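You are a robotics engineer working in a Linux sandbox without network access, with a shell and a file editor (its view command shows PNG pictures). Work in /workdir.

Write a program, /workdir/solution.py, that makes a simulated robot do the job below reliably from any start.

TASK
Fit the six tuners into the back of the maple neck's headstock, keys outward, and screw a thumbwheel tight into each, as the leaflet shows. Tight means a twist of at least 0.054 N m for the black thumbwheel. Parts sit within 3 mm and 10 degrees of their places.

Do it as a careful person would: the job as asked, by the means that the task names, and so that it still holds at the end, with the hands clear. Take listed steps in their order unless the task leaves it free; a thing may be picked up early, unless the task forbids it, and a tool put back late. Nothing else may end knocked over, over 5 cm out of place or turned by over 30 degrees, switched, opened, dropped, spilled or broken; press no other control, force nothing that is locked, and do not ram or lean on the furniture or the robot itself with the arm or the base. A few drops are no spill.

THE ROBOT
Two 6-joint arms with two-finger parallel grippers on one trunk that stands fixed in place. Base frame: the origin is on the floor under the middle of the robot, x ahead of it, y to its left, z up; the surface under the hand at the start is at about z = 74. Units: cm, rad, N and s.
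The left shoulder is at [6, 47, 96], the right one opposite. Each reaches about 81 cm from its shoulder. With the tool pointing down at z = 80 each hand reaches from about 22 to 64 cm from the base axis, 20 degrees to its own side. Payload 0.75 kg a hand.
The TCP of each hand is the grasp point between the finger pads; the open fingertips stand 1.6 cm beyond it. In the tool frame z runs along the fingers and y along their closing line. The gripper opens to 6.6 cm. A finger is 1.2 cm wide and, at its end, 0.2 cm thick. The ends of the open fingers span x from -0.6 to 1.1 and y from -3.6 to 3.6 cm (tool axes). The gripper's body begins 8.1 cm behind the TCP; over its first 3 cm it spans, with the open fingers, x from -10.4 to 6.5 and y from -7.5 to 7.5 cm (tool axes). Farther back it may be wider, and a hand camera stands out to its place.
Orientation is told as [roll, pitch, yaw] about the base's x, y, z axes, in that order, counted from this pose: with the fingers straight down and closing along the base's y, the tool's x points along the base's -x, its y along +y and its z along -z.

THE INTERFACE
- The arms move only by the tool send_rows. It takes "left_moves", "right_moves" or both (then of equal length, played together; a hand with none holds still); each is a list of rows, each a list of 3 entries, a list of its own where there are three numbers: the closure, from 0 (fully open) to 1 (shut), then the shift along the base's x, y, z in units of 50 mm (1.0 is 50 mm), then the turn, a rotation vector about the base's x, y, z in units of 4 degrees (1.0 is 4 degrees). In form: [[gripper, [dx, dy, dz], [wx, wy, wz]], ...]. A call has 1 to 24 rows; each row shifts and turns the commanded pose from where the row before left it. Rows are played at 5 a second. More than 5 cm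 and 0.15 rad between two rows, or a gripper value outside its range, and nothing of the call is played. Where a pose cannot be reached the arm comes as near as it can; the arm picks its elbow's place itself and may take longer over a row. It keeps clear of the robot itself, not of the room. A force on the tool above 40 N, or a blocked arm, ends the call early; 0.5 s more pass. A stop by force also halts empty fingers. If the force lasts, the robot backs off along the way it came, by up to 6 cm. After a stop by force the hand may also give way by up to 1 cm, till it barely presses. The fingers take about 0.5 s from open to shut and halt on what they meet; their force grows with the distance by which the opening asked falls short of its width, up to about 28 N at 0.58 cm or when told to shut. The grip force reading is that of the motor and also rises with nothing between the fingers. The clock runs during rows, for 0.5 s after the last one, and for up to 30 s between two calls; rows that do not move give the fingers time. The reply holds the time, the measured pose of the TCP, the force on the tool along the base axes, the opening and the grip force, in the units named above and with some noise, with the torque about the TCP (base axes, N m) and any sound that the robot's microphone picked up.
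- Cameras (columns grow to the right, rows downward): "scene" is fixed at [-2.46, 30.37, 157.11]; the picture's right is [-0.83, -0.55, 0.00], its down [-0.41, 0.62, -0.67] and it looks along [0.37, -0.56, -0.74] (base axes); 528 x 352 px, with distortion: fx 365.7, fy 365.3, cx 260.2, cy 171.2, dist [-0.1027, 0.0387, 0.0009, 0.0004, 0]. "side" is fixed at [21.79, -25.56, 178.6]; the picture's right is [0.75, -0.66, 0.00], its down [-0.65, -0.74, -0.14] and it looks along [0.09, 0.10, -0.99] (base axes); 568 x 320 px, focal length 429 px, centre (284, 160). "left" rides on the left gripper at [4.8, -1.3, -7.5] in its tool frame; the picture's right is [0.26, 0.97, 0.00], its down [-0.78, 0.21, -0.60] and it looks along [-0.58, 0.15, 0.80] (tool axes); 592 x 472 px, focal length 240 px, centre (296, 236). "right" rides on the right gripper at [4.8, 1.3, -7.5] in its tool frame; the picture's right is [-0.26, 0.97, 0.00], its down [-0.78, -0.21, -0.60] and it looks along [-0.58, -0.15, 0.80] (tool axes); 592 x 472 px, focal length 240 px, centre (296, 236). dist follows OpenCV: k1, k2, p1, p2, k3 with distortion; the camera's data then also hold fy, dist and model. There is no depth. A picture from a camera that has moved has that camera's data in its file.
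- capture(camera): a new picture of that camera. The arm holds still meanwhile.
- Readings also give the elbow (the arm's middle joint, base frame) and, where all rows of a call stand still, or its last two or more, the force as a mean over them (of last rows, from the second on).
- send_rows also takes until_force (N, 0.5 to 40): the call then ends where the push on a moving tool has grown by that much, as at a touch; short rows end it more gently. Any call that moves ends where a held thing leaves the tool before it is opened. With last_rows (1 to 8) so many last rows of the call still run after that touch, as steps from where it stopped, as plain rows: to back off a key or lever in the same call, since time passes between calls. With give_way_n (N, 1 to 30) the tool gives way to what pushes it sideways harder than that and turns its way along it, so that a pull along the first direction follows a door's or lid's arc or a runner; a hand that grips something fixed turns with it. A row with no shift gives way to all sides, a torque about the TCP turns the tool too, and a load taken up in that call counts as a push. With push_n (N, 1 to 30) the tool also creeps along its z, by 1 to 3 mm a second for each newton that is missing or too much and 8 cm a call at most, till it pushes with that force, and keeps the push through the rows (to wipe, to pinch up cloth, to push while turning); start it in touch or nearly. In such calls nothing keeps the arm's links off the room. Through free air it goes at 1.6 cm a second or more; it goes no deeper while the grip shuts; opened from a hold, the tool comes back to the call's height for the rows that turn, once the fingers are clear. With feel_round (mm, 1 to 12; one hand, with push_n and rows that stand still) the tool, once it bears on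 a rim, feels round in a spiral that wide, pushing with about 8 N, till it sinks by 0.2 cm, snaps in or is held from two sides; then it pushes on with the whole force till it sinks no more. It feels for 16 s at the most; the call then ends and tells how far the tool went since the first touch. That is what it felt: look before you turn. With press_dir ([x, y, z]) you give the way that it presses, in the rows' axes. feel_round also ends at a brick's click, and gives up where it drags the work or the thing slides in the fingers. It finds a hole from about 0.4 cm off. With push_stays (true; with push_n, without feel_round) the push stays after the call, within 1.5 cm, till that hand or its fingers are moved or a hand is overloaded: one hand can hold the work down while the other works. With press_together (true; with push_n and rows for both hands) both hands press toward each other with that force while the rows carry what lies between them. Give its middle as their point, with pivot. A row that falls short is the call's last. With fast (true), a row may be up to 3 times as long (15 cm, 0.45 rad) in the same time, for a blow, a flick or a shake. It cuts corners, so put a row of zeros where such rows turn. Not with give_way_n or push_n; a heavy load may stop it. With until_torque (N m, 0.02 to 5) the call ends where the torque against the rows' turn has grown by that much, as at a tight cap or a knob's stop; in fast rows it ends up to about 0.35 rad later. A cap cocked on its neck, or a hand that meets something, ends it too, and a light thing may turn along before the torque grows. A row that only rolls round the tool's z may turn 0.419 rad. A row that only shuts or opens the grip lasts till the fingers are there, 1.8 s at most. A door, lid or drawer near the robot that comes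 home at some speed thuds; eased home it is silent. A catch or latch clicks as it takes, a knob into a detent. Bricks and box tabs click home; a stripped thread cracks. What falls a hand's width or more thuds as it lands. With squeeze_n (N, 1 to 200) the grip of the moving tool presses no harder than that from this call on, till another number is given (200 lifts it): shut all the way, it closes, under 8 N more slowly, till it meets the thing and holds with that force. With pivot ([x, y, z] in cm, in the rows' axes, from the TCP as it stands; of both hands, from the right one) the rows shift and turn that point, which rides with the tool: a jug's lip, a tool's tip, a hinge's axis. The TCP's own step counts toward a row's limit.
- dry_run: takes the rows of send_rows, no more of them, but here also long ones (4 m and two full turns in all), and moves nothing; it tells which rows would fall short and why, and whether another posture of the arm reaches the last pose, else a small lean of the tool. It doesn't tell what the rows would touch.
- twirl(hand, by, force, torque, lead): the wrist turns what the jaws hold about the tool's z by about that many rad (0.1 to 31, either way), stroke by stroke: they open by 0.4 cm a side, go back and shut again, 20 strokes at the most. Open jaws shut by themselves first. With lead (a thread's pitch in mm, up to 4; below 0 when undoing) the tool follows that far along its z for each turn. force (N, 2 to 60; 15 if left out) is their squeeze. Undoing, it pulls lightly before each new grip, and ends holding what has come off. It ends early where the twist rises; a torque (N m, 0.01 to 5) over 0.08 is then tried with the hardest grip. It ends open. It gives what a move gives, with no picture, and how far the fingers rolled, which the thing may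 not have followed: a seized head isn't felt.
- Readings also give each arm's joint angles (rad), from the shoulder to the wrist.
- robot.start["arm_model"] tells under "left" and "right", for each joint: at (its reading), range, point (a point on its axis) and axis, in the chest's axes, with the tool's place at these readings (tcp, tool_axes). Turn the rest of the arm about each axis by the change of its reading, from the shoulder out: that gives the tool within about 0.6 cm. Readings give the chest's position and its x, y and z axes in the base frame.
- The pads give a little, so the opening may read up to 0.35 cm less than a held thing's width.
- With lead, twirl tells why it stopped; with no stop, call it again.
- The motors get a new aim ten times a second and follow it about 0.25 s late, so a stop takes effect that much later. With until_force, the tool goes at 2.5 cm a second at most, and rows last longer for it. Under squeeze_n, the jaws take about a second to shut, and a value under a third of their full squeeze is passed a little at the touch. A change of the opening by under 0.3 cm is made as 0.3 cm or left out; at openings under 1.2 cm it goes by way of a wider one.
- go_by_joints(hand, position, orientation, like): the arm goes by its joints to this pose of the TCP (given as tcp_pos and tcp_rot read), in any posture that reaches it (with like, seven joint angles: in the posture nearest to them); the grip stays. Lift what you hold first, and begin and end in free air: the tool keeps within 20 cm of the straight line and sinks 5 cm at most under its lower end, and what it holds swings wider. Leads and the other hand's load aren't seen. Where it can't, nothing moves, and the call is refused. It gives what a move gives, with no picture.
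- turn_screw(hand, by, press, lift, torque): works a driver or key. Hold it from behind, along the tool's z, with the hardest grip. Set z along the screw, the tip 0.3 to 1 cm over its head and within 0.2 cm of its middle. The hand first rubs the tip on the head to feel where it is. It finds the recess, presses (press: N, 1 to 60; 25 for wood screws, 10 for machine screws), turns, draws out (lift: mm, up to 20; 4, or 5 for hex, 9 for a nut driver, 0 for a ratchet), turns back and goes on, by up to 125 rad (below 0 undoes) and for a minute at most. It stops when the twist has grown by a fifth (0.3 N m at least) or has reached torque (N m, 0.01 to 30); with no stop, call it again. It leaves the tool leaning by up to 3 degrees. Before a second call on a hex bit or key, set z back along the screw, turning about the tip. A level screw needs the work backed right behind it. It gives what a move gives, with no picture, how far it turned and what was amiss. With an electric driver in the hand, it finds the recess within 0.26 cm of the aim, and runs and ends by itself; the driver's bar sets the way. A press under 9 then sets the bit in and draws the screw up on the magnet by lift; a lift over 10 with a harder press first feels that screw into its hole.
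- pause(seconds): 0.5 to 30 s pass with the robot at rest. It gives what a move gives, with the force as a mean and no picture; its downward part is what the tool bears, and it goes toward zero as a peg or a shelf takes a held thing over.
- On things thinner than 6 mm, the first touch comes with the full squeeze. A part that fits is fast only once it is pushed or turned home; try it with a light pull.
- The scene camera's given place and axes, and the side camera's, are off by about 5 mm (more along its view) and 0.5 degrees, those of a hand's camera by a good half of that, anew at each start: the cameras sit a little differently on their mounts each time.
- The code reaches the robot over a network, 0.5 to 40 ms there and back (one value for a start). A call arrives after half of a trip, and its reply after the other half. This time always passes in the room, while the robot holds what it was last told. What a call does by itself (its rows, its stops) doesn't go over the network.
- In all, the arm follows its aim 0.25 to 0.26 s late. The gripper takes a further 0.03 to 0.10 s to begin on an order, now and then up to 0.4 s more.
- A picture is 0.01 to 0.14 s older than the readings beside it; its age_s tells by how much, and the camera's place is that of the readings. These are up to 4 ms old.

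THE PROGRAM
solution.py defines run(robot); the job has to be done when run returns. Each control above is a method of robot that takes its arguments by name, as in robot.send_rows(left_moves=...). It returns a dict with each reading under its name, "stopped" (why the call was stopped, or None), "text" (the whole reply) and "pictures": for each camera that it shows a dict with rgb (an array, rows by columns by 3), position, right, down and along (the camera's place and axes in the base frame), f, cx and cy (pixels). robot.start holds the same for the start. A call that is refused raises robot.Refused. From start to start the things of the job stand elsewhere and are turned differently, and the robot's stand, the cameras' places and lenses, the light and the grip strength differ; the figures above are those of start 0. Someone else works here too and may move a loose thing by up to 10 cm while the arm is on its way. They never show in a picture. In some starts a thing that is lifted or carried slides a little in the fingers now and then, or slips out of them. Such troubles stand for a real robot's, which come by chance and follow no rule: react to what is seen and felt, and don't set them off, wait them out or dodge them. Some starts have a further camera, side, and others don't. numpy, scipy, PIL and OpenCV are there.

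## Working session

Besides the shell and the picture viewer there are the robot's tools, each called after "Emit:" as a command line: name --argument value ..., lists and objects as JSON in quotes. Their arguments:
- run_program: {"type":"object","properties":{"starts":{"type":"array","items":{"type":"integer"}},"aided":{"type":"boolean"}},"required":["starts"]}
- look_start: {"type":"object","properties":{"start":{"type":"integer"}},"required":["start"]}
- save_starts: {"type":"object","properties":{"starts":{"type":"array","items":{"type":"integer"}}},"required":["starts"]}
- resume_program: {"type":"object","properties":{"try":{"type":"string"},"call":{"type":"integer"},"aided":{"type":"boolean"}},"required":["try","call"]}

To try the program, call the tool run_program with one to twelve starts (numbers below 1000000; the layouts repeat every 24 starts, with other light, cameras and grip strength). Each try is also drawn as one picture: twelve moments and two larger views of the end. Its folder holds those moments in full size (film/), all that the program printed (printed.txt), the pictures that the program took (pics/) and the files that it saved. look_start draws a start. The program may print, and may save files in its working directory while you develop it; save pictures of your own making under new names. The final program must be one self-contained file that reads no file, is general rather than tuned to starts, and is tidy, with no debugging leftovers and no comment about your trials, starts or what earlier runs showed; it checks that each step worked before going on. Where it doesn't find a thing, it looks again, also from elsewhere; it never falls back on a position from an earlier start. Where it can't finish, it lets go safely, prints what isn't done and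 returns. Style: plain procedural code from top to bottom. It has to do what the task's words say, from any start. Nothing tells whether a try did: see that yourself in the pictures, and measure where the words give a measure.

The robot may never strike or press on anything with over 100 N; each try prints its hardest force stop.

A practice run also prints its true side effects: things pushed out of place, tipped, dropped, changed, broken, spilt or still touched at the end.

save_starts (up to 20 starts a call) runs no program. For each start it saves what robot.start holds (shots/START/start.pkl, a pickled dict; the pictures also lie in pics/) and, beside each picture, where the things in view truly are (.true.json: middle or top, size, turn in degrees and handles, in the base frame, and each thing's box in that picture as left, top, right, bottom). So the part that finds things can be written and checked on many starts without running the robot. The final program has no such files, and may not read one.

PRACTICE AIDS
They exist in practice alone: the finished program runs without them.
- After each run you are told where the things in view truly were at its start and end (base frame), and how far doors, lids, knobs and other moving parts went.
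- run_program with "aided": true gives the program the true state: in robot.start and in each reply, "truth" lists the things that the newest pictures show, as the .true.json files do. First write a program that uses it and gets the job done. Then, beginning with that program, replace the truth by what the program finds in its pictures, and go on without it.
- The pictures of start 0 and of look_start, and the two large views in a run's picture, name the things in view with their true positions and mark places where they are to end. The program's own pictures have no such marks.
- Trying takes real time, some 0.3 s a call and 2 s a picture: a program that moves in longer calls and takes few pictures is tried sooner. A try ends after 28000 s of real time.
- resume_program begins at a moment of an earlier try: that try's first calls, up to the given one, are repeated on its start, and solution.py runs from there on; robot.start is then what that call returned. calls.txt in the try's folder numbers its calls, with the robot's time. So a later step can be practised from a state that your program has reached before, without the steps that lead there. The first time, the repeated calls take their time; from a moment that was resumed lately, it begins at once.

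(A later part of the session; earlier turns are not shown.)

Emit:
run_program --starts '[170,175,173,177,178,179,180,182,183,188]' --aided true

```text
start 170: the program ran to its end; ended at 4538 s after 2574 calls; force stops 3, the hardest at 40 N; side effects: none; picture: runs/045_start170/film.png
truly, at the start (base frame, cm): treble side tuner middle [37.0, -1.8, 75.3], turned 96.0 degrees; treble side tuner middle [54.9, 0.3, 76.6], turned -80.0 degrees; treble side tuner middle [55.9, -5.1, 76.6], turned -80.0 degrees; bass side tuner middle [46.7, 4.5, 76.6], turned -80.0 degrees; bass side tuner middle [47.7, -1.0, 76.6], turned -80.0 degrees; bass side tuner middle [47.1, -15.3, 75.3], turned 164.0 degrees; black thumbwheel middle [41.7, -11.6, 74.8], turned 92.0 degrees; black thumbwheel middle [54.3, -40.1, 74.8], turned -78.0 degrees; black thumbwheel middle [54.5, -20.4, 74.8], turned -138.0 degrees; black thumbwheel middle [57.2, -13.0, 74.8], turned 64.0 degrees; black thumbwheel middle [39.4, -37.4, 74.8], turned 108.0 degrees; black thumbwheel middle [55.8, -28.2, 74.8], turned -82.0 degrees; tuner block middle [51.3, -0.5, 75.6], turned -80.0 degrees; thumbwheel block middle [48.3, -27.0, 74.8], turned -90.0 degrees; red tape gun middle [55.7, 19.4, 76.9], turned 2.0 degrees
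truly, at the end (base frame, cm): treble side tuner middle [68.6, -8.4, 78.0], turned -93.0 degrees; treble side tuner middle [68.6, -4.4, 78.0], turned -93.0 degrees; treble side tuner middle [68.6, -0.4, 78.0], turned -94.0 degrees; bass side tuner middle [60.3, -0.2, 78.0], turned -94.0 degrees; bass side tuner middle [60.3, -4.2, 78.0], turned -94.0 degrees; bass side tuner middle [60.3, -8.2, 78.0], turned -94.0 degrees; black thumbwheel middle [67.1, -0.7, 80.0], turned 131.0 degrees; black thumbwheel middle [67.1, -4.7, 80.0], turned -130.0 degrees; black thumbwheel middle [61.7, -8.7, 80.0], turned -151.0 degrees; black thumbwheel middle [61.7, -0.7, 80.0], turned 92.0 degrees; black thumbwheel middle [61.7, -4.7, 80.0], turned -167.0 degrees; black thumbwheel middle [67.1, -8.7, 80.0], turned -35.0 degrees; thumbwheel block middle [48.3, -27.0, 74.8], turned -90.0 degrees; maple guitar neck middle [64.3, -29.0, 77.6], turned -90.0 degrees; brown carton back bottom flap middle [44.4, 42.5, 75.1], turned to 0.0 degrees (shut 90.0, open 0.0); brown carton back wall middle [53.3, 42.5, 75.1], turned to 178.0 degrees (shut 90.0, open 0.0)
truly, parts that move: brown carton back bottom flap turns from 90 (shut) to 0 (open) degrees: 0 at the start, 0 to 0 on the way, 0 at the end; brown carton back wall turns from 90 (shut) to 0 (open) degrees: 178 at the start, 178 to 178 on the way, 178 at the end; brown carton right bottom flap turns from 90 (shut) to 0 (open) degrees: -0 at the start, -0 to -0 on the way, -0 at the end; brown carton right wall turns from 90 (shut) to 0 (open) degrees: 2 at the start, 2 to 2 on the way, 2 at the end
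END MARK 333333 turns[3.7 3.8 3.7 3.7 3.8 3.8] 4538.3

start 175: the program ran to its end; ended at 921 s after 578 calls; force stops 1, the hardest at 40 N; side effects: none; picture: runs/045_start175/film.png
truly, at the start (base frame, cm): treble side tuner middle [52.3, -0.4, 76.6], turned -85.0 degrees; treble side tuner middle [52.8, -5.9, 76.6], turned -85.0 degrees; treble side tuner middle [53.2, -11.4, 76.6], turned -85.0 degrees; bass side tuner middle [47.0, 7.6, 75.3], turned -51.0 degrees; bass side tuner middle [45.5, -6.5, 76.6], turned -85.0 degrees; bass side tuner middle [45.9, -12.0, 76.6], turned -85.0 degrees; black thumbwheel middle [39.1, -24.0, 74.8], turned 156.0 degrees; black thumbwheel middle [39.1, -7.2, 74.8], turned 77.0 degrees; black thumbwheel middle [49.9, -39.1, 74.8], turned -148.0 degrees; black thumbwheel middle [57.1, -25.5, 74.8], turned 150.0 degrees; black thumbwheel middle [51.6, -33.9, 75.5], turned 13.0 degrees; black thumbwheel middle [55.9, -18.6, 74.8], turned 17.0 degrees; thumbwheel block middle [48.3, -27.0, 74.8], turned -90.0 degrees; tuner block middle [49.1, -6.4, 75.6], turned -85.0 degrees; maple guitar neck middle [64.3, -29.2, 77.6], turned -90.0 degrees; red tape gun middle [55.7, 19.4, 76.9], turned 2.0 degrees
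truly, at the end (base frame, cm): treble side tuner middle [68.6, -4.4, 78.0], turned -89.0 degrees; treble side tuner middle [68.6, -8.5, 78.0], turned -93.0 degrees; treble side tuner middle [68.6, -0.5, 78.0], turned -94.0 degrees; bass side tuner middle [60.3, -4.3, 78.0], turned -93.0 degrees; bass side tuner middle [60.3, -0.4, 78.0], turned -91.0 degrees; bass side tuner middle [64.4, -11.0, 79.9], turned 143.0 degrees; black thumbwheel middle [39.1, -24.0, 74.8], turned 156.0 degrees; black thumbwheel middle [39.1, -7.2, 74.8], turned 77.0 degrees; black thumbwheel middle [49.9, -39.1, 74.8], turned -148.0 degrees; black thumbwheel middle [57.1, -25.5, 74.8], turned 150.0 degrees; black thumbwheel middle [51.6, -33.9, 75.5], turned 13.0 degrees; black thumbwheel middle [55.9, -18.6, 74.8], turned 17.0 degrees; thumbwheel block middle [48.3, -27.0, 74.8], turned -90.0 degrees; maple guitar neck middle [64.3, -29.1, 77.6], turned -90.0 degrees; brown carton right bottom flap middle [44.8, 39.0, 74.4], turned to -0.0 degrees (shut 90.0, open 0.0); brown carton back bottom flap middle [44.4, 42.5, 75.1], turned to 0.0 degrees (shut 90.0, open 0.0)
truly, parts that move: brown carton right bottom flap turns from 90 (shut) to 0 (open) degrees: -0 at the start, -0 to -0 on the way, -0 at the end; brown carton back bottom flap turns from 90 (shut) to 0 (open) degrees: 0 at the start, 0 to 0 on the way, 0 at the end
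END MARK 111011 turns[0 0 0 0 0 0] 920.9

start 173: the program ran to its end; ended at 2863 s after 1488 calls; force stops 1, the hardest at 40 N; side effects: none; picture: runs/045_start173/film.png
truly, at the start (base frame, cm): treble side tuner middle [43.7, 3.1, 75.3], turned -55.0 degrees; treble side tuner middle [43.1, -9.8, 76.6], turned -91.0 degrees; treble side tuner middle [43.0, -15.3, 76.6], turned -91.0 degrees; bass side tuner middle [35.8, -4.2, 76.6], turned -91.0 degrees; bass side tuner middle [35.7, -9.7, 76.6], turned -91.0 degrees; bass side tuner middle [35.7, -15.2, 76.6], turned -91.0 degrees; black thumbwheel middle [46.4, -34.8, 74.8], turned -99.0 degrees; black thumbwheel middle [28.2, -20.1, 74.8], turned 134.0 degrees; black thumbwheel middle [29.1, -31.4, 74.8], turned 58.0 degrees; black thumbwheel middle [29.2, -27.1, 74.8], turned -25.0 degrees; black thumbwheel middle [40.7, -40.3, 74.8], turned -59.0 degrees; black thumbwheel middle [46.9, -45.7, 74.8], turned -71.0 degrees; tuner block middle [39.4, -10.0, 75.6], turned -91.0 degrees; thumbwheel block middle [38.3, -27.0, 74.8], turned -90.0 degrees; red tape gun middle [45.7, 19.4, 76.9], turned 2.0 degrees; maple guitar neck middle [54.3, -29.2, 77.6], turned -90.0 degrees
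truly, at the end (base frame, cm): treble side tuner middle [58.5, -8.3, 78.0], turned -93.0 degrees; treble side tuner middle [58.5, -0.3, 78.0], turned -94.0 degrees; treble side tuner middle [58.5, -4.3, 78.0], turned -94.0 degrees; bass side tuner middle [50.1, -8.1, 78.0], turned -94.0 degrees; bass side tuner middle [50.1, -4.2, 78.0], turned -92.0 degrees; bass side tuner middle [50.2, -0.1, 78.0], turned -94.0 degrees; black thumbwheel middle [57.0, -0.7, 80.0], turned 23.0 degrees; black thumbwheel middle [51.6, -0.7, 80.0], turned 30.0 degrees; black thumbwheel middle [51.6, -4.7, 80.0], turned 145.0 degrees; black thumbwheel middle [51.6, -8.7, 80.0], turned 9.0 degrees; black thumbwheel middle [57.0, -4.7, 80.0], turned 35.0 degrees; black thumbwheel middle [57.0, -8.7, 80.0], turned 15.0 degrees; maple guitar neck middle [54.3, -28.9, 77.6], turned -90.0 degrees; thumbwheel block middle [38.3, -27.0, 74.8], turned -90.0 degrees; brown carton right bottom flap middle [34.8, 39.0, 74.4], turned to -0.0 degrees (shut 90.0, open 0.0); brown carton back bottom flap middle [34.4, 42.5, 75.1], turned to 0.0 degrees (shut 90.0, open 0.0)
truly, parts that move: brown carton right bottom flap turns from 90 (shut) to 0 (open) degrees: -0 at the start, -0 to -0 on the way, -0 at the end; brown carton back bottom flap turns from 90 (shut) to 0 (open) degrees: 0 at the start, 0 to 0 on the way, 0 at the end
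END MARK 333333 turns[3.8 3.8 3.8 4.  3.9 3.7] 2862.6

start 177: the program ran to its end; ended at 1725 s after 884 calls; force stops 9, the hardest at 40 N; side effects: none; picture: runs/045_start177/film.png
truly, at the start (base frame, cm): treble side tuner middle [41.1, 0.2, 76.6], turned -91.0 degrees; treble side tuner middle [41.0, -5.3, 76.6], turned -91.0 degrees; treble side tuner middle [41.0, -10.8, 76.6], turned -91.0 degrees; bass side tuner middle [33.7, 0.3, 76.6], turned -91.0 degrees; bass side tuner middle [33.7, -5.2, 76.6], turned -91.0 degrees; bass side tuner middle [33.6, -10.7, 76.6], turned -91.0 degrees; black thumbwheel middle [46.5, -18.6, 74.8], turned -58.0 degrees; black thumbwheel middle [42.4, -17.8, 74.8], turned 161.0 degrees; black thumbwheel middle [37.9, -37.3, 74.8], turned -131.0 degrees; black thumbwheel middle [46.2, -24.5, 74.8], turned 176.0 degrees; black thumbwheel middle [46.9, -29.3, 74.8], turned 4.0 degrees; black thumbwheel middle [45.8, -38.4, 74.8], turned 147.0 degrees; thumbwheel block middle [38.3, -27.0, 74.8], turned -90.0 degrees; maple guitar neck middle [54.3, -29.2, 77.6], turned -90.0 degrees; tuner block middle [37.4, -5.4, 75.6], turned -91.0 degrees; red tape gun middle [45.7, 19.4, 76.9], turned 2.0 degrees
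truly, at the end (base frame, cm): treble side tuner middle [58.6, -0.1, 78.0], turned -94.0 degrees; treble side tuner middle [58.6, -8.1, 78.0], turned -92.0 degrees; treble side tuner middle [58.6, -4.1, 78.0], turned -94.0 degrees; bass side tuner middle [50.3, -0.1, 78.0], turned -89.0 degrees; bass side tuner middle [50.2, -8.1, 78.0], turned -90.0 degrees; bass side tuner middle [50.3, -4.1, 78.0], turned -88.0 degrees; black thumbwheel middle [57.1, -4.5, 80.0], turned -8.0 degrees; black thumbwheel middle [57.1, -8.5, 80.0], turned 130.0 degrees; black thumbwheel middle [37.9, -37.3, 74.8], turned -131.0 degrees; black thumbwheel middle [57.1, -0.5, 80.0], turned -109.0 degrees; black thumbwheel middle [46.9, -29.3, 74.8], turned 4.0 degrees; black thumbwheel middle [45.8, -38.4, 74.8], turned 147.0 degrees; maple guitar neck middle [54.3, -28.8, 77.6], turned -90.0 degrees; thumbwheel block middle [38.3, -27.0, 74.8], turned -90.0 degrees; brown carton right bottom flap middle [34.8, 39.0, 74.4], turned to -0.0 degrees (shut 90.0, open 0.0); brown carton back bottom flap middle [34.4, 42.5, 75.1], turned to 0.0 degrees (shut 90.0, open 0.0)
truly, parts that move: brown carton right bottom flap turns from 90 (shut) to 0 (open) degrees: -0 at the start, -0 to -0 on the way, -0 at the end; brown carton back bottom flap turns from 90 (shut) to 0 (open) degrees: 0 at the start, 0 to 0 on the way, 0 at the end
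END MARK 233111 turns[3.2 3.8 3.8 0.  0.  0. ] 1725.3

start 178: the program ran to its end; ended at 3319 s after 1802 calls; force stops 19, the hardest at 40 N; side effects: none; picture: runs/045_start178/film.png
truly, at the start (base frame, cm): treble side tuner middle [40.5, 0.0, 76.6], turned -90.0 degrees; treble side tuner middle [40.5, -5.5, 76.6], turned -90.0 degrees; treble side tuner middle [35.8, -17.0, 75.3], turned 145.0 degrees; bass side tuner middle [32.4, 6.9, 75.3], turned -53.0 degrees; bass side tuner middle [33.1, -5.5, 76.6], turned -90.0 degrees; bass side tuner middle [33.1, -11.0, 76.6], turned -90.0 degrees; black thumbwheel middle [36.2, -35.9, 74.8], turned 112.0 degrees; black thumbwheel middle [29.5, -18.9, 74.8], turned 166.0 degrees; black thumbwheel middle [29.3, -23.2, 74.8], turned 97.0 degrees; black thumbwheel middle [28.1, -29.8, 74.8], turned -89.0 degrees; black thumbwheel middle [46.3, -43.6, 74.8], turned 17.0 degrees; black thumbwheel middle [46.2, -32.3, 74.8], turned -7.0 degrees; tuner block middle [36.8, -5.7, 75.6], turned -90.0 degrees; red tape gun middle [45.7, 19.4, 76.9], turned 2.0 degrees; thumbwheel block middle [38.3, -27.0, 74.8], turned -90.0 degrees; maple guitar neck middle [54.3, -29.2, 77.6], turned -90.0 degrees
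truly, at the end (base frame, cm): treble side tuner middle [58.4, 0.3, 78.0], turned -94.0 degrees; treble side tuner middle [58.4, -3.6, 78.0], turned -93.0 degrees; treble side tuner middle [58.3, -7.6, 78.0], turned -88.0 degrees; bass side tuner middle [50.0, -7.6, 78.0], turned -90.0 degrees; bass side tuner middle [50.0, 0.4, 78.0], turned -92.0 degrees; bass side tuner middle [50.0, -3.5, 78.0], turned -92.0 degrees; black thumbwheel middle [51.5, -0.1, 80.0], turned 49.0 degrees; black thumbwheel middle [56.9, -8.1, 80.0], turned -152.0 degrees; black thumbwheel middle [56.9, -4.0, 80.0], turned 35.0 degrees; black thumbwheel middle [51.5, -4.0, 80.0], turned -38.0 degrees; black thumbwheel middle [38.1, -48.1, 74.8], turned -135.0 degrees; black thumbwheel middle [56.8, 0.0, 80.0], turned 73.0 degrees; maple guitar neck middle [54.2, -28.3, 77.6], turned -90.0 degrees; thumbwheel block middle [38.3, -27.0, 74.8], turned -90.0 degrees; brown carton right bottom flap middle [34.8, 39.0, 74.4], turned to -0.0 degrees (shut 90.0, open 0.0); brown carton back bottom flap middle [34.4, 42.5, 75.1], turned to 0.0 degrees (shut 90.0, open 0.0)
truly, parts that move: brown carton right bottom flap turns from 90 (shut) to 0 (open) degrees: -0 at the start, -0 to -0 on the way, -0 at the end; brown carton back bottom flap turns from 90 (shut) to 0 (open) degrees: 0 at the start, 0 to 0 on the way, 0 at the end; brown carton right wall turns from 90 (shut) to 0 (open) degrees: 2 at the start, 2 to 2 on the way, 2 at the end
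END MARK 333123 turns[3.8 3.8 3.8 0.  0.  3.7] 3318.7

start 179: the program ran to its end; ended at 2843 s after 1466 calls; force stops 1, the hardest at 40 N; side effects: none; picture: runs/045_start179/film.png
truly, at the start (base frame, cm): treble side tuner middle [40.2, -2.5, 76.6], turned -100.0 degrees; treble side tuner middle [39.3, -7.9, 76.6], turned -100.0 degrees; treble side tuner middle [38.3, -13.3, 76.6], turned -100.0 degrees; bass side tuner middle [41.9, 6.2, 75.3], turned 8.0 degrees; bass side tuner middle [32.0, -6.6, 76.6], turned -100.0 degrees; bass side tuner middle [31.1, -12.0, 76.6], turned -100.0 degrees; black thumbwheel middle [44.5, -16.8, 74.8], turned -118.0 degrees; black thumbwheel middle [46.0, -22.1, 74.8], turned -132.0 degrees; black thumbwheel middle [42.4, -41.3, 74.8], turned -20.0 degrees; black thumbwheel middle [46.5, -35.3, 74.8], turned 156.0 degrees; black thumbwheel middle [44.9, -26.8, 74.8], turned -88.0 degrees; black thumbwheel middle [30.5, -33.8, 74.8], turned 51.0 degrees; tuner block middle [35.6, -7.4, 75.6], turned -100.0 degrees; thumbwheel block middle [38.3, -27.0, 74.8], turned -90.0 degrees; red tape gun middle [45.7, 19.4, 76.9], turned 2.0 degrees; maple guitar neck middle [54.3, -29.2, 77.6], turned -90.0 degrees
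truly, at the end (base frame, cm): treble side tuner middle [58.6, 0.1, 78.0], turned -94.0 degrees; treble side tuner middle [58.6, -3.9, 78.0], turned -93.0 degrees; treble side tuner middle [58.5, -7.9, 78.0], turned -92.0 degrees; bass side tuner middle [50.2, -7.7, 78.0], turned -94.0 degrees; bass side tuner middle [50.2, 0.3, 78.0], turned -94.0 degrees; bass side tuner middle [50.2, -3.8, 78.0], turned -93.0 degrees; black thumbwheel middle [57.1, -4.3, 80.0], turned -155.0 degrees; black thumbwheel middle [57.1, -0.2, 80.0], turned -174.0 degrees; black thumbwheel middle [51.7, -0.3, 80.0], turned 83.0 degrees; black thumbwheel middle [57.0, -8.3, 80.0], turned -130.0 degrees; black thumbwheel middle [51.7, -4.3, 80.0], turned -59.0 degrees; black thumbwheel middle [51.7, -8.3, 80.0], turned 108.0 degrees; maple guitar neck middle [54.3, -28.5, 77.6], turned -90.0 degrees; thumbwheel block middle [38.3, -27.0, 74.8], turned -90.0 degrees; brown carton right bottom flap middle [34.8, 39.0, 74.4], turned to -0.0 degrees (shut 90.0, open 0.0); brown carton back bottom flap middle [34.4, 42.5, 75.1], turned to 0.0 degrees (shut 90.0, open 0.0)
truly, parts that move: brown carton right bottom flap turns from 90 (shut) to 0 (open) degrees: -0 at the start, -0 to -0 on the way, -0 at the end; brown carton back bottom flap turns from 90 (shut) to 0 (open) degrees: 0 at the start, 0 to 0 on the way, 0 at the end; brown carton right wall turns from 90 (shut) to 0 (open) degrees: 2 at the start, 2 to 2 on the way, 2 at the end
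END MARK 333333 turns[3.9 3.8 3.8 4.  3.9 4. ] 2842.5

start 180: the program ran to its end; ended at 2149 s after 1132 calls; force stops 2, the hardest at 40 N; side effects: none; picture: runs/045_start180/film.png
truly, at the start (base frame, cm): treble side tuner middle [45.1, 6.9, 75.3], turned -3.0 degrees; treble side tuner middle [40.5, -5.5, 76.6], turned -90.0 degrees; treble side tuner middle [40.5, -11.0, 76.6], turned -90.0 degrees; bass side tuner middle [35.5, 6.5, 75.3], turned -29.0 degrees; bass side tuner middle [33.1, -5.5, 76.6], turned -90.0 degrees; bass side tuner middle [36.5, -17.4, 74.8], turned -36.0 degrees; black thumbwheel middle [29.2, -15.6, 74.8], turned 91.0 degrees; black thumbwheel middle [39.2, -40.6, 74.8], turned -168.0 degrees; black thumbwheel middle [33.5, -37.0, 74.8], turned 86.0 degrees; black thumbwheel middle [46.5, -37.2, 74.8], turned -167.0 degrees; black thumbwheel middle [28.6, -25.0, 74.8], turned -161.0 degrees; black thumbwheel middle [46.1, -28.7, 74.8], turned 65.0 degrees; tuner block middle [36.8, -5.7, 75.6], turned -90.0 degrees; red tape gun middle [45.7, 19.4, 76.9], turned 2.0 degrees; thumbwheel block middle [38.3, -27.0, 74.8], turned -90.0 degrees; maple guitar neck middle [54.3, -29.2, 77.6], turned -90.0 degrees
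truly, at the end (base frame, cm): treble side tuner middle [58.5, -8.1, 78.0], turned -93.0 degrees; treble side tuner middle [58.5, -0.1, 78.0], turned -93.0 degrees; treble side tuner middle [58.5, -4.0, 78.0], turned -92.0 degrees; bass side tuner middle [50.2, -7.9, 78.0], turned -93.0 degrees; bass side tuner middle [42.6, -40.0, 75.7], turned 76.0 degrees; bass side tuner middle [50.1, -4.1, 78.0], turned -86.0 degrees; black thumbwheel middle [57.0, -4.4, 80.0], turned 52.0 degrees; black thumbwheel middle [43.9, -37.7, 75.2], turned -172.0 degrees; black thumbwheel middle [33.5, -37.0, 74.8], turned 86.0 degrees; black thumbwheel middle [57.0, -0.4, 80.0], turned -59.0 degrees; black thumbwheel middle [28.6, -25.0, 74.8], turned -161.0 degrees; black thumbwheel middle [57.0, -8.4, 80.0], turned 123.0 degrees; maple guitar neck middle [54.3, -28.7, 77.6], turned -90.0 degrees; thumbwheel block middle [38.3, -27.0, 74.8], turned -90.0 degrees; brown carton right bottom flap middle [34.8, 39.0, 74.4], turned to -0.0 degrees (shut 90.0, open 0.0); brown carton back bottom flap middle [34.4, 42.5, 75.1], turned to 0.0 degrees (shut 90.0, open 0.0)
truly, parts that move: brown carton right bottom flap turns from 90 (shut) to 0 (open) degrees: -0 at the start, -0 to -0 on the way, -0 at the end; brown carton back bottom flap turns from 90 (shut) to 0 (open) degrees: 0 at the start, 0 to 0 on the way, 0 at the end; brown carton right wall turns from 90 (shut) to 0 (open) degrees: 2 at the start, 2 to 2 on the way, 2 at the end
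END MARK 333110 turns[4.  3.8 3.8 0.  0.  0. ] 2149.3

start 182: the program ran to its end; ended at 3419 s after 1739 calls; force stops 6, the hardest at 40 N; side effects: none; picture: runs/045_start182/film.png
truly, at the start (base frame, cm): treble side tuner middle [42.3, 0.4, 75.3], turned 52.0 degrees; treble side tuner middle [40.5, -5.5, 76.6], turned -90.0 degrees; treble side tuner middle [31.3, -16.7, 75.3], turned -105.0 degrees; bass side tuner middle [42.3, 7.7, 75.3], turned 169.0 degrees; bass side tuner middle [33.1, -5.5, 76.6], turned -90.0 degrees; bass side tuner middle [33.1, -11.0, 76.6], turned -90.0 degrees; black thumbwheel middle [45.3, -15.8, 74.8], turned -118.0 degrees; black thumbwheel middle [40.0, -20.1, 75.6], turned -81.0 degrees; black thumbwheel middle [47.0, -35.1, 74.8], turned 38.0 degrees; black thumbwheel middle [29.1, -22.5, 74.8], turned 142.0 degrees; black thumbwheel middle [43.1, -40.3, 74.8], turned 122.0 degrees; black thumbwheel middle [37.0, -40.3, 74.8], turned -92.0 degrees; tuner block middle [36.8, -5.8, 75.6], turned -90.0 degrees; red tape gun middle [45.7, 19.4, 76.9], turned 2.0 degrees; thumbwheel block middle [38.3, -27.0, 74.8], turned -90.0 degrees; maple guitar neck middle [54.3, -29.2, 77.6], turned -90.0 degrees
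truly, at the end (base frame, cm): treble side tuner middle [58.4, -8.3, 78.0], turned -94.0 degrees; treble side tuner middle [58.3, -0.2, 78.0], turned -88.0 degrees; treble side tuner middle [58.4, -4.3, 78.0], turned -93.0 degrees; bass side tuner middle [50.0, -8.2, 78.0], turned -94.0 degrees; bass side tuner middle [50.0, -4.2, 78.0], turned -94.0 degrees; bass side tuner middle [50.0, -0.2, 78.0], turned -94.0 degrees; black thumbwheel middle [51.5, -8.8, 80.0], turned -72.0 degrees; black thumbwheel middle [51.5, -0.8, 80.0], turned 35.0 degrees; black thumbwheel middle [56.9, -4.7, 80.0], turned 116.0 degrees; black thumbwheel middle [51.5, -4.7, 80.0], turned 94.0 degrees; black thumbwheel middle [56.9, -0.7, 80.0], turned -101.0 degrees; black thumbwheel middle [56.9, -8.7, 80.0], turned -147.0 degrees; maple guitar neck middle [54.2, -29.0, 77.6], turned -90.0 degrees; thumbwheel block middle [38.3, -27.0, 74.8], turned -90.0 degrees; brown carton right bottom flap middle [34.8, 39.0, 74.4], turned to -0.0 degrees (shut 90.0, open 0.0); brown carton back bottom flap middle [34.4, 42.5, 75.1], turned to 0.0 degrees (shut 90.0, open 0.0)
truly, parts that move: brown carton right bottom flap turns from 90 (shut) to 0 (open) degrees: -0 at the start, -0 to -0 on the way, -0 at the end; brown carton back bottom flap turns from 90 (shut) to 0 (open) degrees: 0 at the start, 0 to 0 on the way, 0 at the end; brown carton right wall turns from 90 (shut) to 0 (open) degrees: 2 at the start, 2 to 2 on the way, 2 at the end
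END MARK 333333 turns[3.9 3.8 3.9 4.  3.9 3.9] 3419.2

start 183: the program ran to its end; ended at 3339 s after 1731 calls; force stops 6, the hardest at 40 N; side effects: none; picture: runs/045_start183/film.png
truly, at the start (base frame, cm): treble side tuner middle [37.8, 4.6, 75.3], turned 176.0 degrees; treble side tuner middle [42.3, -5.2, 76.6], turned -88.0 degrees; treble side tuner middle [42.5, -10.7, 76.6], turned -88.0 degrees; bass side tuner middle [34.8, 0.0, 76.6], turned -88.0 degrees; bass side tuner middle [35.0, -5.5, 76.6], turned -88.0 degrees; bass side tuner middle [35.2, -11.0, 76.6], turned -88.0 degrees; black thumbwheel middle [43.0, -21.3, 74.9], turned -25.0 degrees; black thumbwheel middle [40.2, -40.1, 74.8], turned 91.0 degrees; black thumbwheel middle [33.2, -38.8, 74.8], turned -100.0 degrees; black thumbwheel middle [29.4, -5.9, 74.8], turned 54.0 degrees; black thumbwheel middle [28.5, -15.2, 74.8], turned 3.0 degrees; black thumbwheel middle [30.0, -19.6, 74.8], turned -57.0 degrees; thumbwheel block middle [39.1, -28.2, 74.8], turned -111.0 degrees; maple guitar neck middle [54.3, -29.2, 77.6], turned -90.0 degrees; tuner block middle [38.7, -5.6, 75.6], turned -88.0 degrees; red tape gun middle [45.7, 19.4, 76.9], turned 2.0 degrees
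truly, at the end (base frame, cm): treble side tuner middle [58.6, -8.0, 78.0], turned -94.0 degrees; treble side tuner middle [58.6, -4.0, 78.0], turned -93.0 degrees; treble side tuner middle [58.6, 0.0, 78.0], turned -94.0 degrees; bass side tuner middle [50.3, -3.8, 78.0], turned -93.0 degrees; bass side tuner middle [50.2, -7.8, 78.0], turned -95.0 degrees; bass side tuner middle [50.2, 0.1, 78.0], turned -90.0 degrees; black thumbwheel middle [51.7, -8.4, 80.0], turned -5.0 degrees; black thumbwheel middle [57.1, -4.3, 80.0], turned -165.0 degrees; black thumbwheel middle [51.7, -4.4, 80.0], turned -41.0 degrees; black thumbwheel middle [57.1, -0.3, 80.0], turned 109.0 degrees; black thumbwheel middle [57.1, -8.3, 80.0], turned -53.0 degrees; black thumbwheel middle [51.7, -0.3, 80.0], turned -12.0 degrees; maple guitar neck middle [54.3, -28.6, 77.6], turned -90.0 degrees; thumbwheel block middle [39.1, -28.2, 74.8], turned -111.0 degrees; brown carton right bottom flap middle [34.8, 39.0, 74.4], turned to -0.0 degrees (shut 90.0, open 0.0); brown carton back bottom flap middle [34.4, 42.5, 75.1], turned to 0.0 degrees (shut 90.0, open 0.0)
truly, parts that move: brown carton right bottom flap turns from 90 (shut) to 0 (open) degrees: -0 at the start, -0 to -0 on the way, -0 at the end; brown carton back bottom flap turns from 90 (shut) to 0 (open) degrees: 0 at the start, 0 to 0 on the way, 0 at the end; brown carton right wall turns from 90 (shut) to 0 (open) degrees: 2 at the start, 2 to 2 on the way, 2 at the end
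END MARK 333333 turns[4.  3.8 3.9 3.9 3.9 3.7] 3339.0

start 188: the program ran to its end; ended at 2805 s after 1406 calls; force stops 0; side effects: none; picture: runs/045_start188/film.png
truly, at the start (base frame, cm): treble side tuner middle [45.1, 1.9, 75.3], turned -116.0 degrees; treble side tuner middle [40.5, -5.5, 76.6], turned -90.0 degrees; treble side tuner middle [40.5, -11.0, 76.6], turned -90.0 degrees; bass side tuner middle [38.7, 6.6, 75.3], turned -81.0 degrees; bass side tuner middle [33.1, -5.5, 76.6], turned -90.0 degrees; bass side tuner middle [33.1, -11.0, 76.6], turned -90.0 degrees; black thumbwheel middle [29.6, -15.7, 74.8], turned 35.0 degrees; black thumbwheel middle [45.6, -19.8, 74.8], turned 5.0 degrees; black thumbwheel middle [47.0, -41.7, 74.8], turned 100.0 degrees; black thumbwheel middle [29.3, -20.1, 74.8], turned 104.0 degrees; black thumbwheel middle [33.1, -37.9, 74.8], turned -43.0 degrees; black thumbwheel middle [40.1, -39.8, 74.8], turned 106.0 degrees; tuner block middle [36.8, -5.8, 75.6], turned -90.0 degrees; thumbwheel block middle [38.3, -27.0, 74.8], turned -90.0 degrees; red tape gun middle [45.7, 19.4, 76.9], turned 2.0 degrees; maple guitar neck middle [54.3, -29.2, 77.6], turned -90.0 degrees
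truly, at the end (base frame, cm): treble side tuner middle [58.5, -8.0, 78.0], turned -93.0 degrees; treble side tuner middle [58.5, 0.0, 78.0], turned -93.0 degrees; treble side tuner middle [58.5, -3.9, 78.0], turned -88.0 degrees; bass side tuner middle [50.1, -7.9, 78.0], turned -92.0 degrees; bass side tuner middle [50.2, 0.1, 78.0], turned -93.0 degrees; bass side tuner middle [50.2, -3.9, 78.0], turned -94.0 degrees; black thumbwheel middle [51.6, -0.4, 80.0], turned -18.0 degrees; black thumbwheel middle [57.0, -0.4, 80.0], turned 63.0 degrees; black thumbwheel middle [57.0, -8.4, 80.0], turned 164.0 degrees; black thumbwheel middle [51.6, -4.4, 80.0], turned 63.0 degrees; black thumbwheel middle [51.6, -8.4, 80.0], turned -61.0 degrees; black thumbwheel middle [57.0, -4.4, 80.0], turned 70.0 degrees; maple guitar neck middle [54.3, -28.7, 77.6], turned -90.0 degrees; thumbwheel block middle [38.3, -27.0, 74.8], turned -90.0 degrees; brown carton right bottom flap middle [34.8, 39.0, 74.4], turned to -0.0 degrees (shut 90.0, open 0.0); brown carton back bottom flap middle [34.4, 42.5, 75.1], turned to 0.0 degrees (shut 90.0, open 0.0)
truly, parts that move: brown carton right bottom flap turns from 90 (shut) to 0 (open) degrees: -0 at the start, -0 to -0 on the way, -0 at the end; brown carton back bottom flap turns from 90 (shut) to 0 (open) degrees: 0 at the start, 0 to 0 on the way, 0 at the end; brown carton right wall turns from 90 (shut) to 0 (open) degrees: 2 at the start, 2 to 2 on the way, 2 at the end; brown carton back wall turns from 90 (shut) to 0 (open) degrees: 178 at the start, 178 to 178 on the way, 178 at the end
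END MARK 333333 turns[3.8 3.8 3.8 4.  3.9 4. ] 2804.6
```

```bash
cd /workdir; ls; ls src; wc -l src/*.py sol.py; cat b.sh; cat an.sh; cat sm.sh
```

```text
an.sh
b.sh
carres.pkl
carries.pkl
e1.py
e10.py
e11.py
e12.py
e13.py
e14.py
e15.py
e16.py
e17.py
e18.py
e19.py
e2.py
e20.py
e21.py
e22.py
e23.py
e24.py
e25.py
e3.py
e4.py
e5.py
e6.py
e7.py
e8.py
e9.py
ed.py
holds.pkl
hovers.pkl
lg.sh
lib0.py
lib1.py
lib1_old.py
list.py
mk.py
mod0.py
mont.py
names.py
o1.txt
o2.txt
off.py
out.txt
p1.py
p10.py
p11.py
p12.py
p2.py
p3.py
p4.py
pics
rs.py
runs
sh.py
sheet.py
shots
sight.pkl
sm.sh
sol.py
solution.py
src
src_v1
src_v2
src_v3
src_v4
src_v5
src_v6
start0
steps.pkl
strokes.pkl
t1.py
t10.py
t11.py
t2.py
t20.py
t21.py
t22.py
t23.py
t24.py
t25.py
t26.py
t27.py
t28.py
t29.py
t3.py
t30.py
t31.py
t32.py
t33.py
t34.py
t4.py
t40.py
t41.py
t42.py
t43.py
t44.py
t45.py
t46.py
t47.py
t48.py
t49.py
t5.py
t50.py
t51.py
t52.py
t53.py
t54.py
t55.py
t56.py
t57.py
t58.py
t6.py
t60.py
t61.py
t62.py
t63.py
t64.py
t65.py
t66.py
t67.py
t68.py
t69.py
t7.py
t70.py
t71.py
t72.py
t73.py
t74.py
t75.py
t76.py
t77.py
t78.py
t79.py
t8.py
t80.py
t81.py
t82.py
t83.py
t84.py
t85.py
t86.py
t87.py
t9.py
v
vis0.py
a_head.py
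b_arm.py
c_cam.py
d_parts.py
e_find.py
f_plan.py
g_look.py
h_work.py
x1.py
x10.py
x11.py
x12.py
x13.py
x14.py
x15.py
x2.py
x3.py
x4.py
x5.py
x6.py
x7.py
x8.py
x9.py
z_dev.py
    78 src/a_head.py
   294 src/b_arm.py
   222 src/c_cam.py
   102 src/d_parts.py
   284 src/e_find.py
   225 src/f_plan.py
   121 src/g_look.py
   414 src/h_work.py
    27 src/x1.py
    10 src/x10.py
     7 src/x11.py
    13 src/x12.py
     8 src/x13.py
    46 src/x14.py
     8 src/x15.py
    11 src/x2.py
     9 src/x3.py
    23 src/x4.py
    11 src/x5.py
     6 src/x6.py
    14 src/x7.py
    21 src/x8.py
    30 src/x9.py
    94 src/z_dev.py
  1740 sol.py
  3818 total
#!/bin/bash
# b.sh exp: dev build
cd /workdir/src; cat [a-h]_*.py z_dev.py $1.py > ../solution.py; cat [a-h]_*.py > ../sol.py
#!/bin/bash
# anomalies only
for r in "$@"; do echo "== $r"; ./sm.sh $r ${W:-120} | grep -E "FAIL|False|None|NONE|!!|survey|plan_push|still_there|lay_down" | tail -n +2; done
#!/bin/bash
# short log
grep -v "^     [wtb]\|^        w\|check_hold: True\|plan_strokes\|carry: [tbw]\|\['stops so far[^']*'\]$" runs/$1/out.txt | sed -E 's/ c[0-9]+\]/]/; s/head\[.*n=[0-9]+//; s/s0.00 //; s/next_step: //; s/turns\[.*//; s/ +/ /g; s/the commanded pose.*//' | awk '/MARK/{printf " => %s\n",$NF;next}{printf "%s%s",(NR>1&&p?"\n   ":""),substr($0,1,'${2:-135}');p=1;next}' | grep -v '^ *$'
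```

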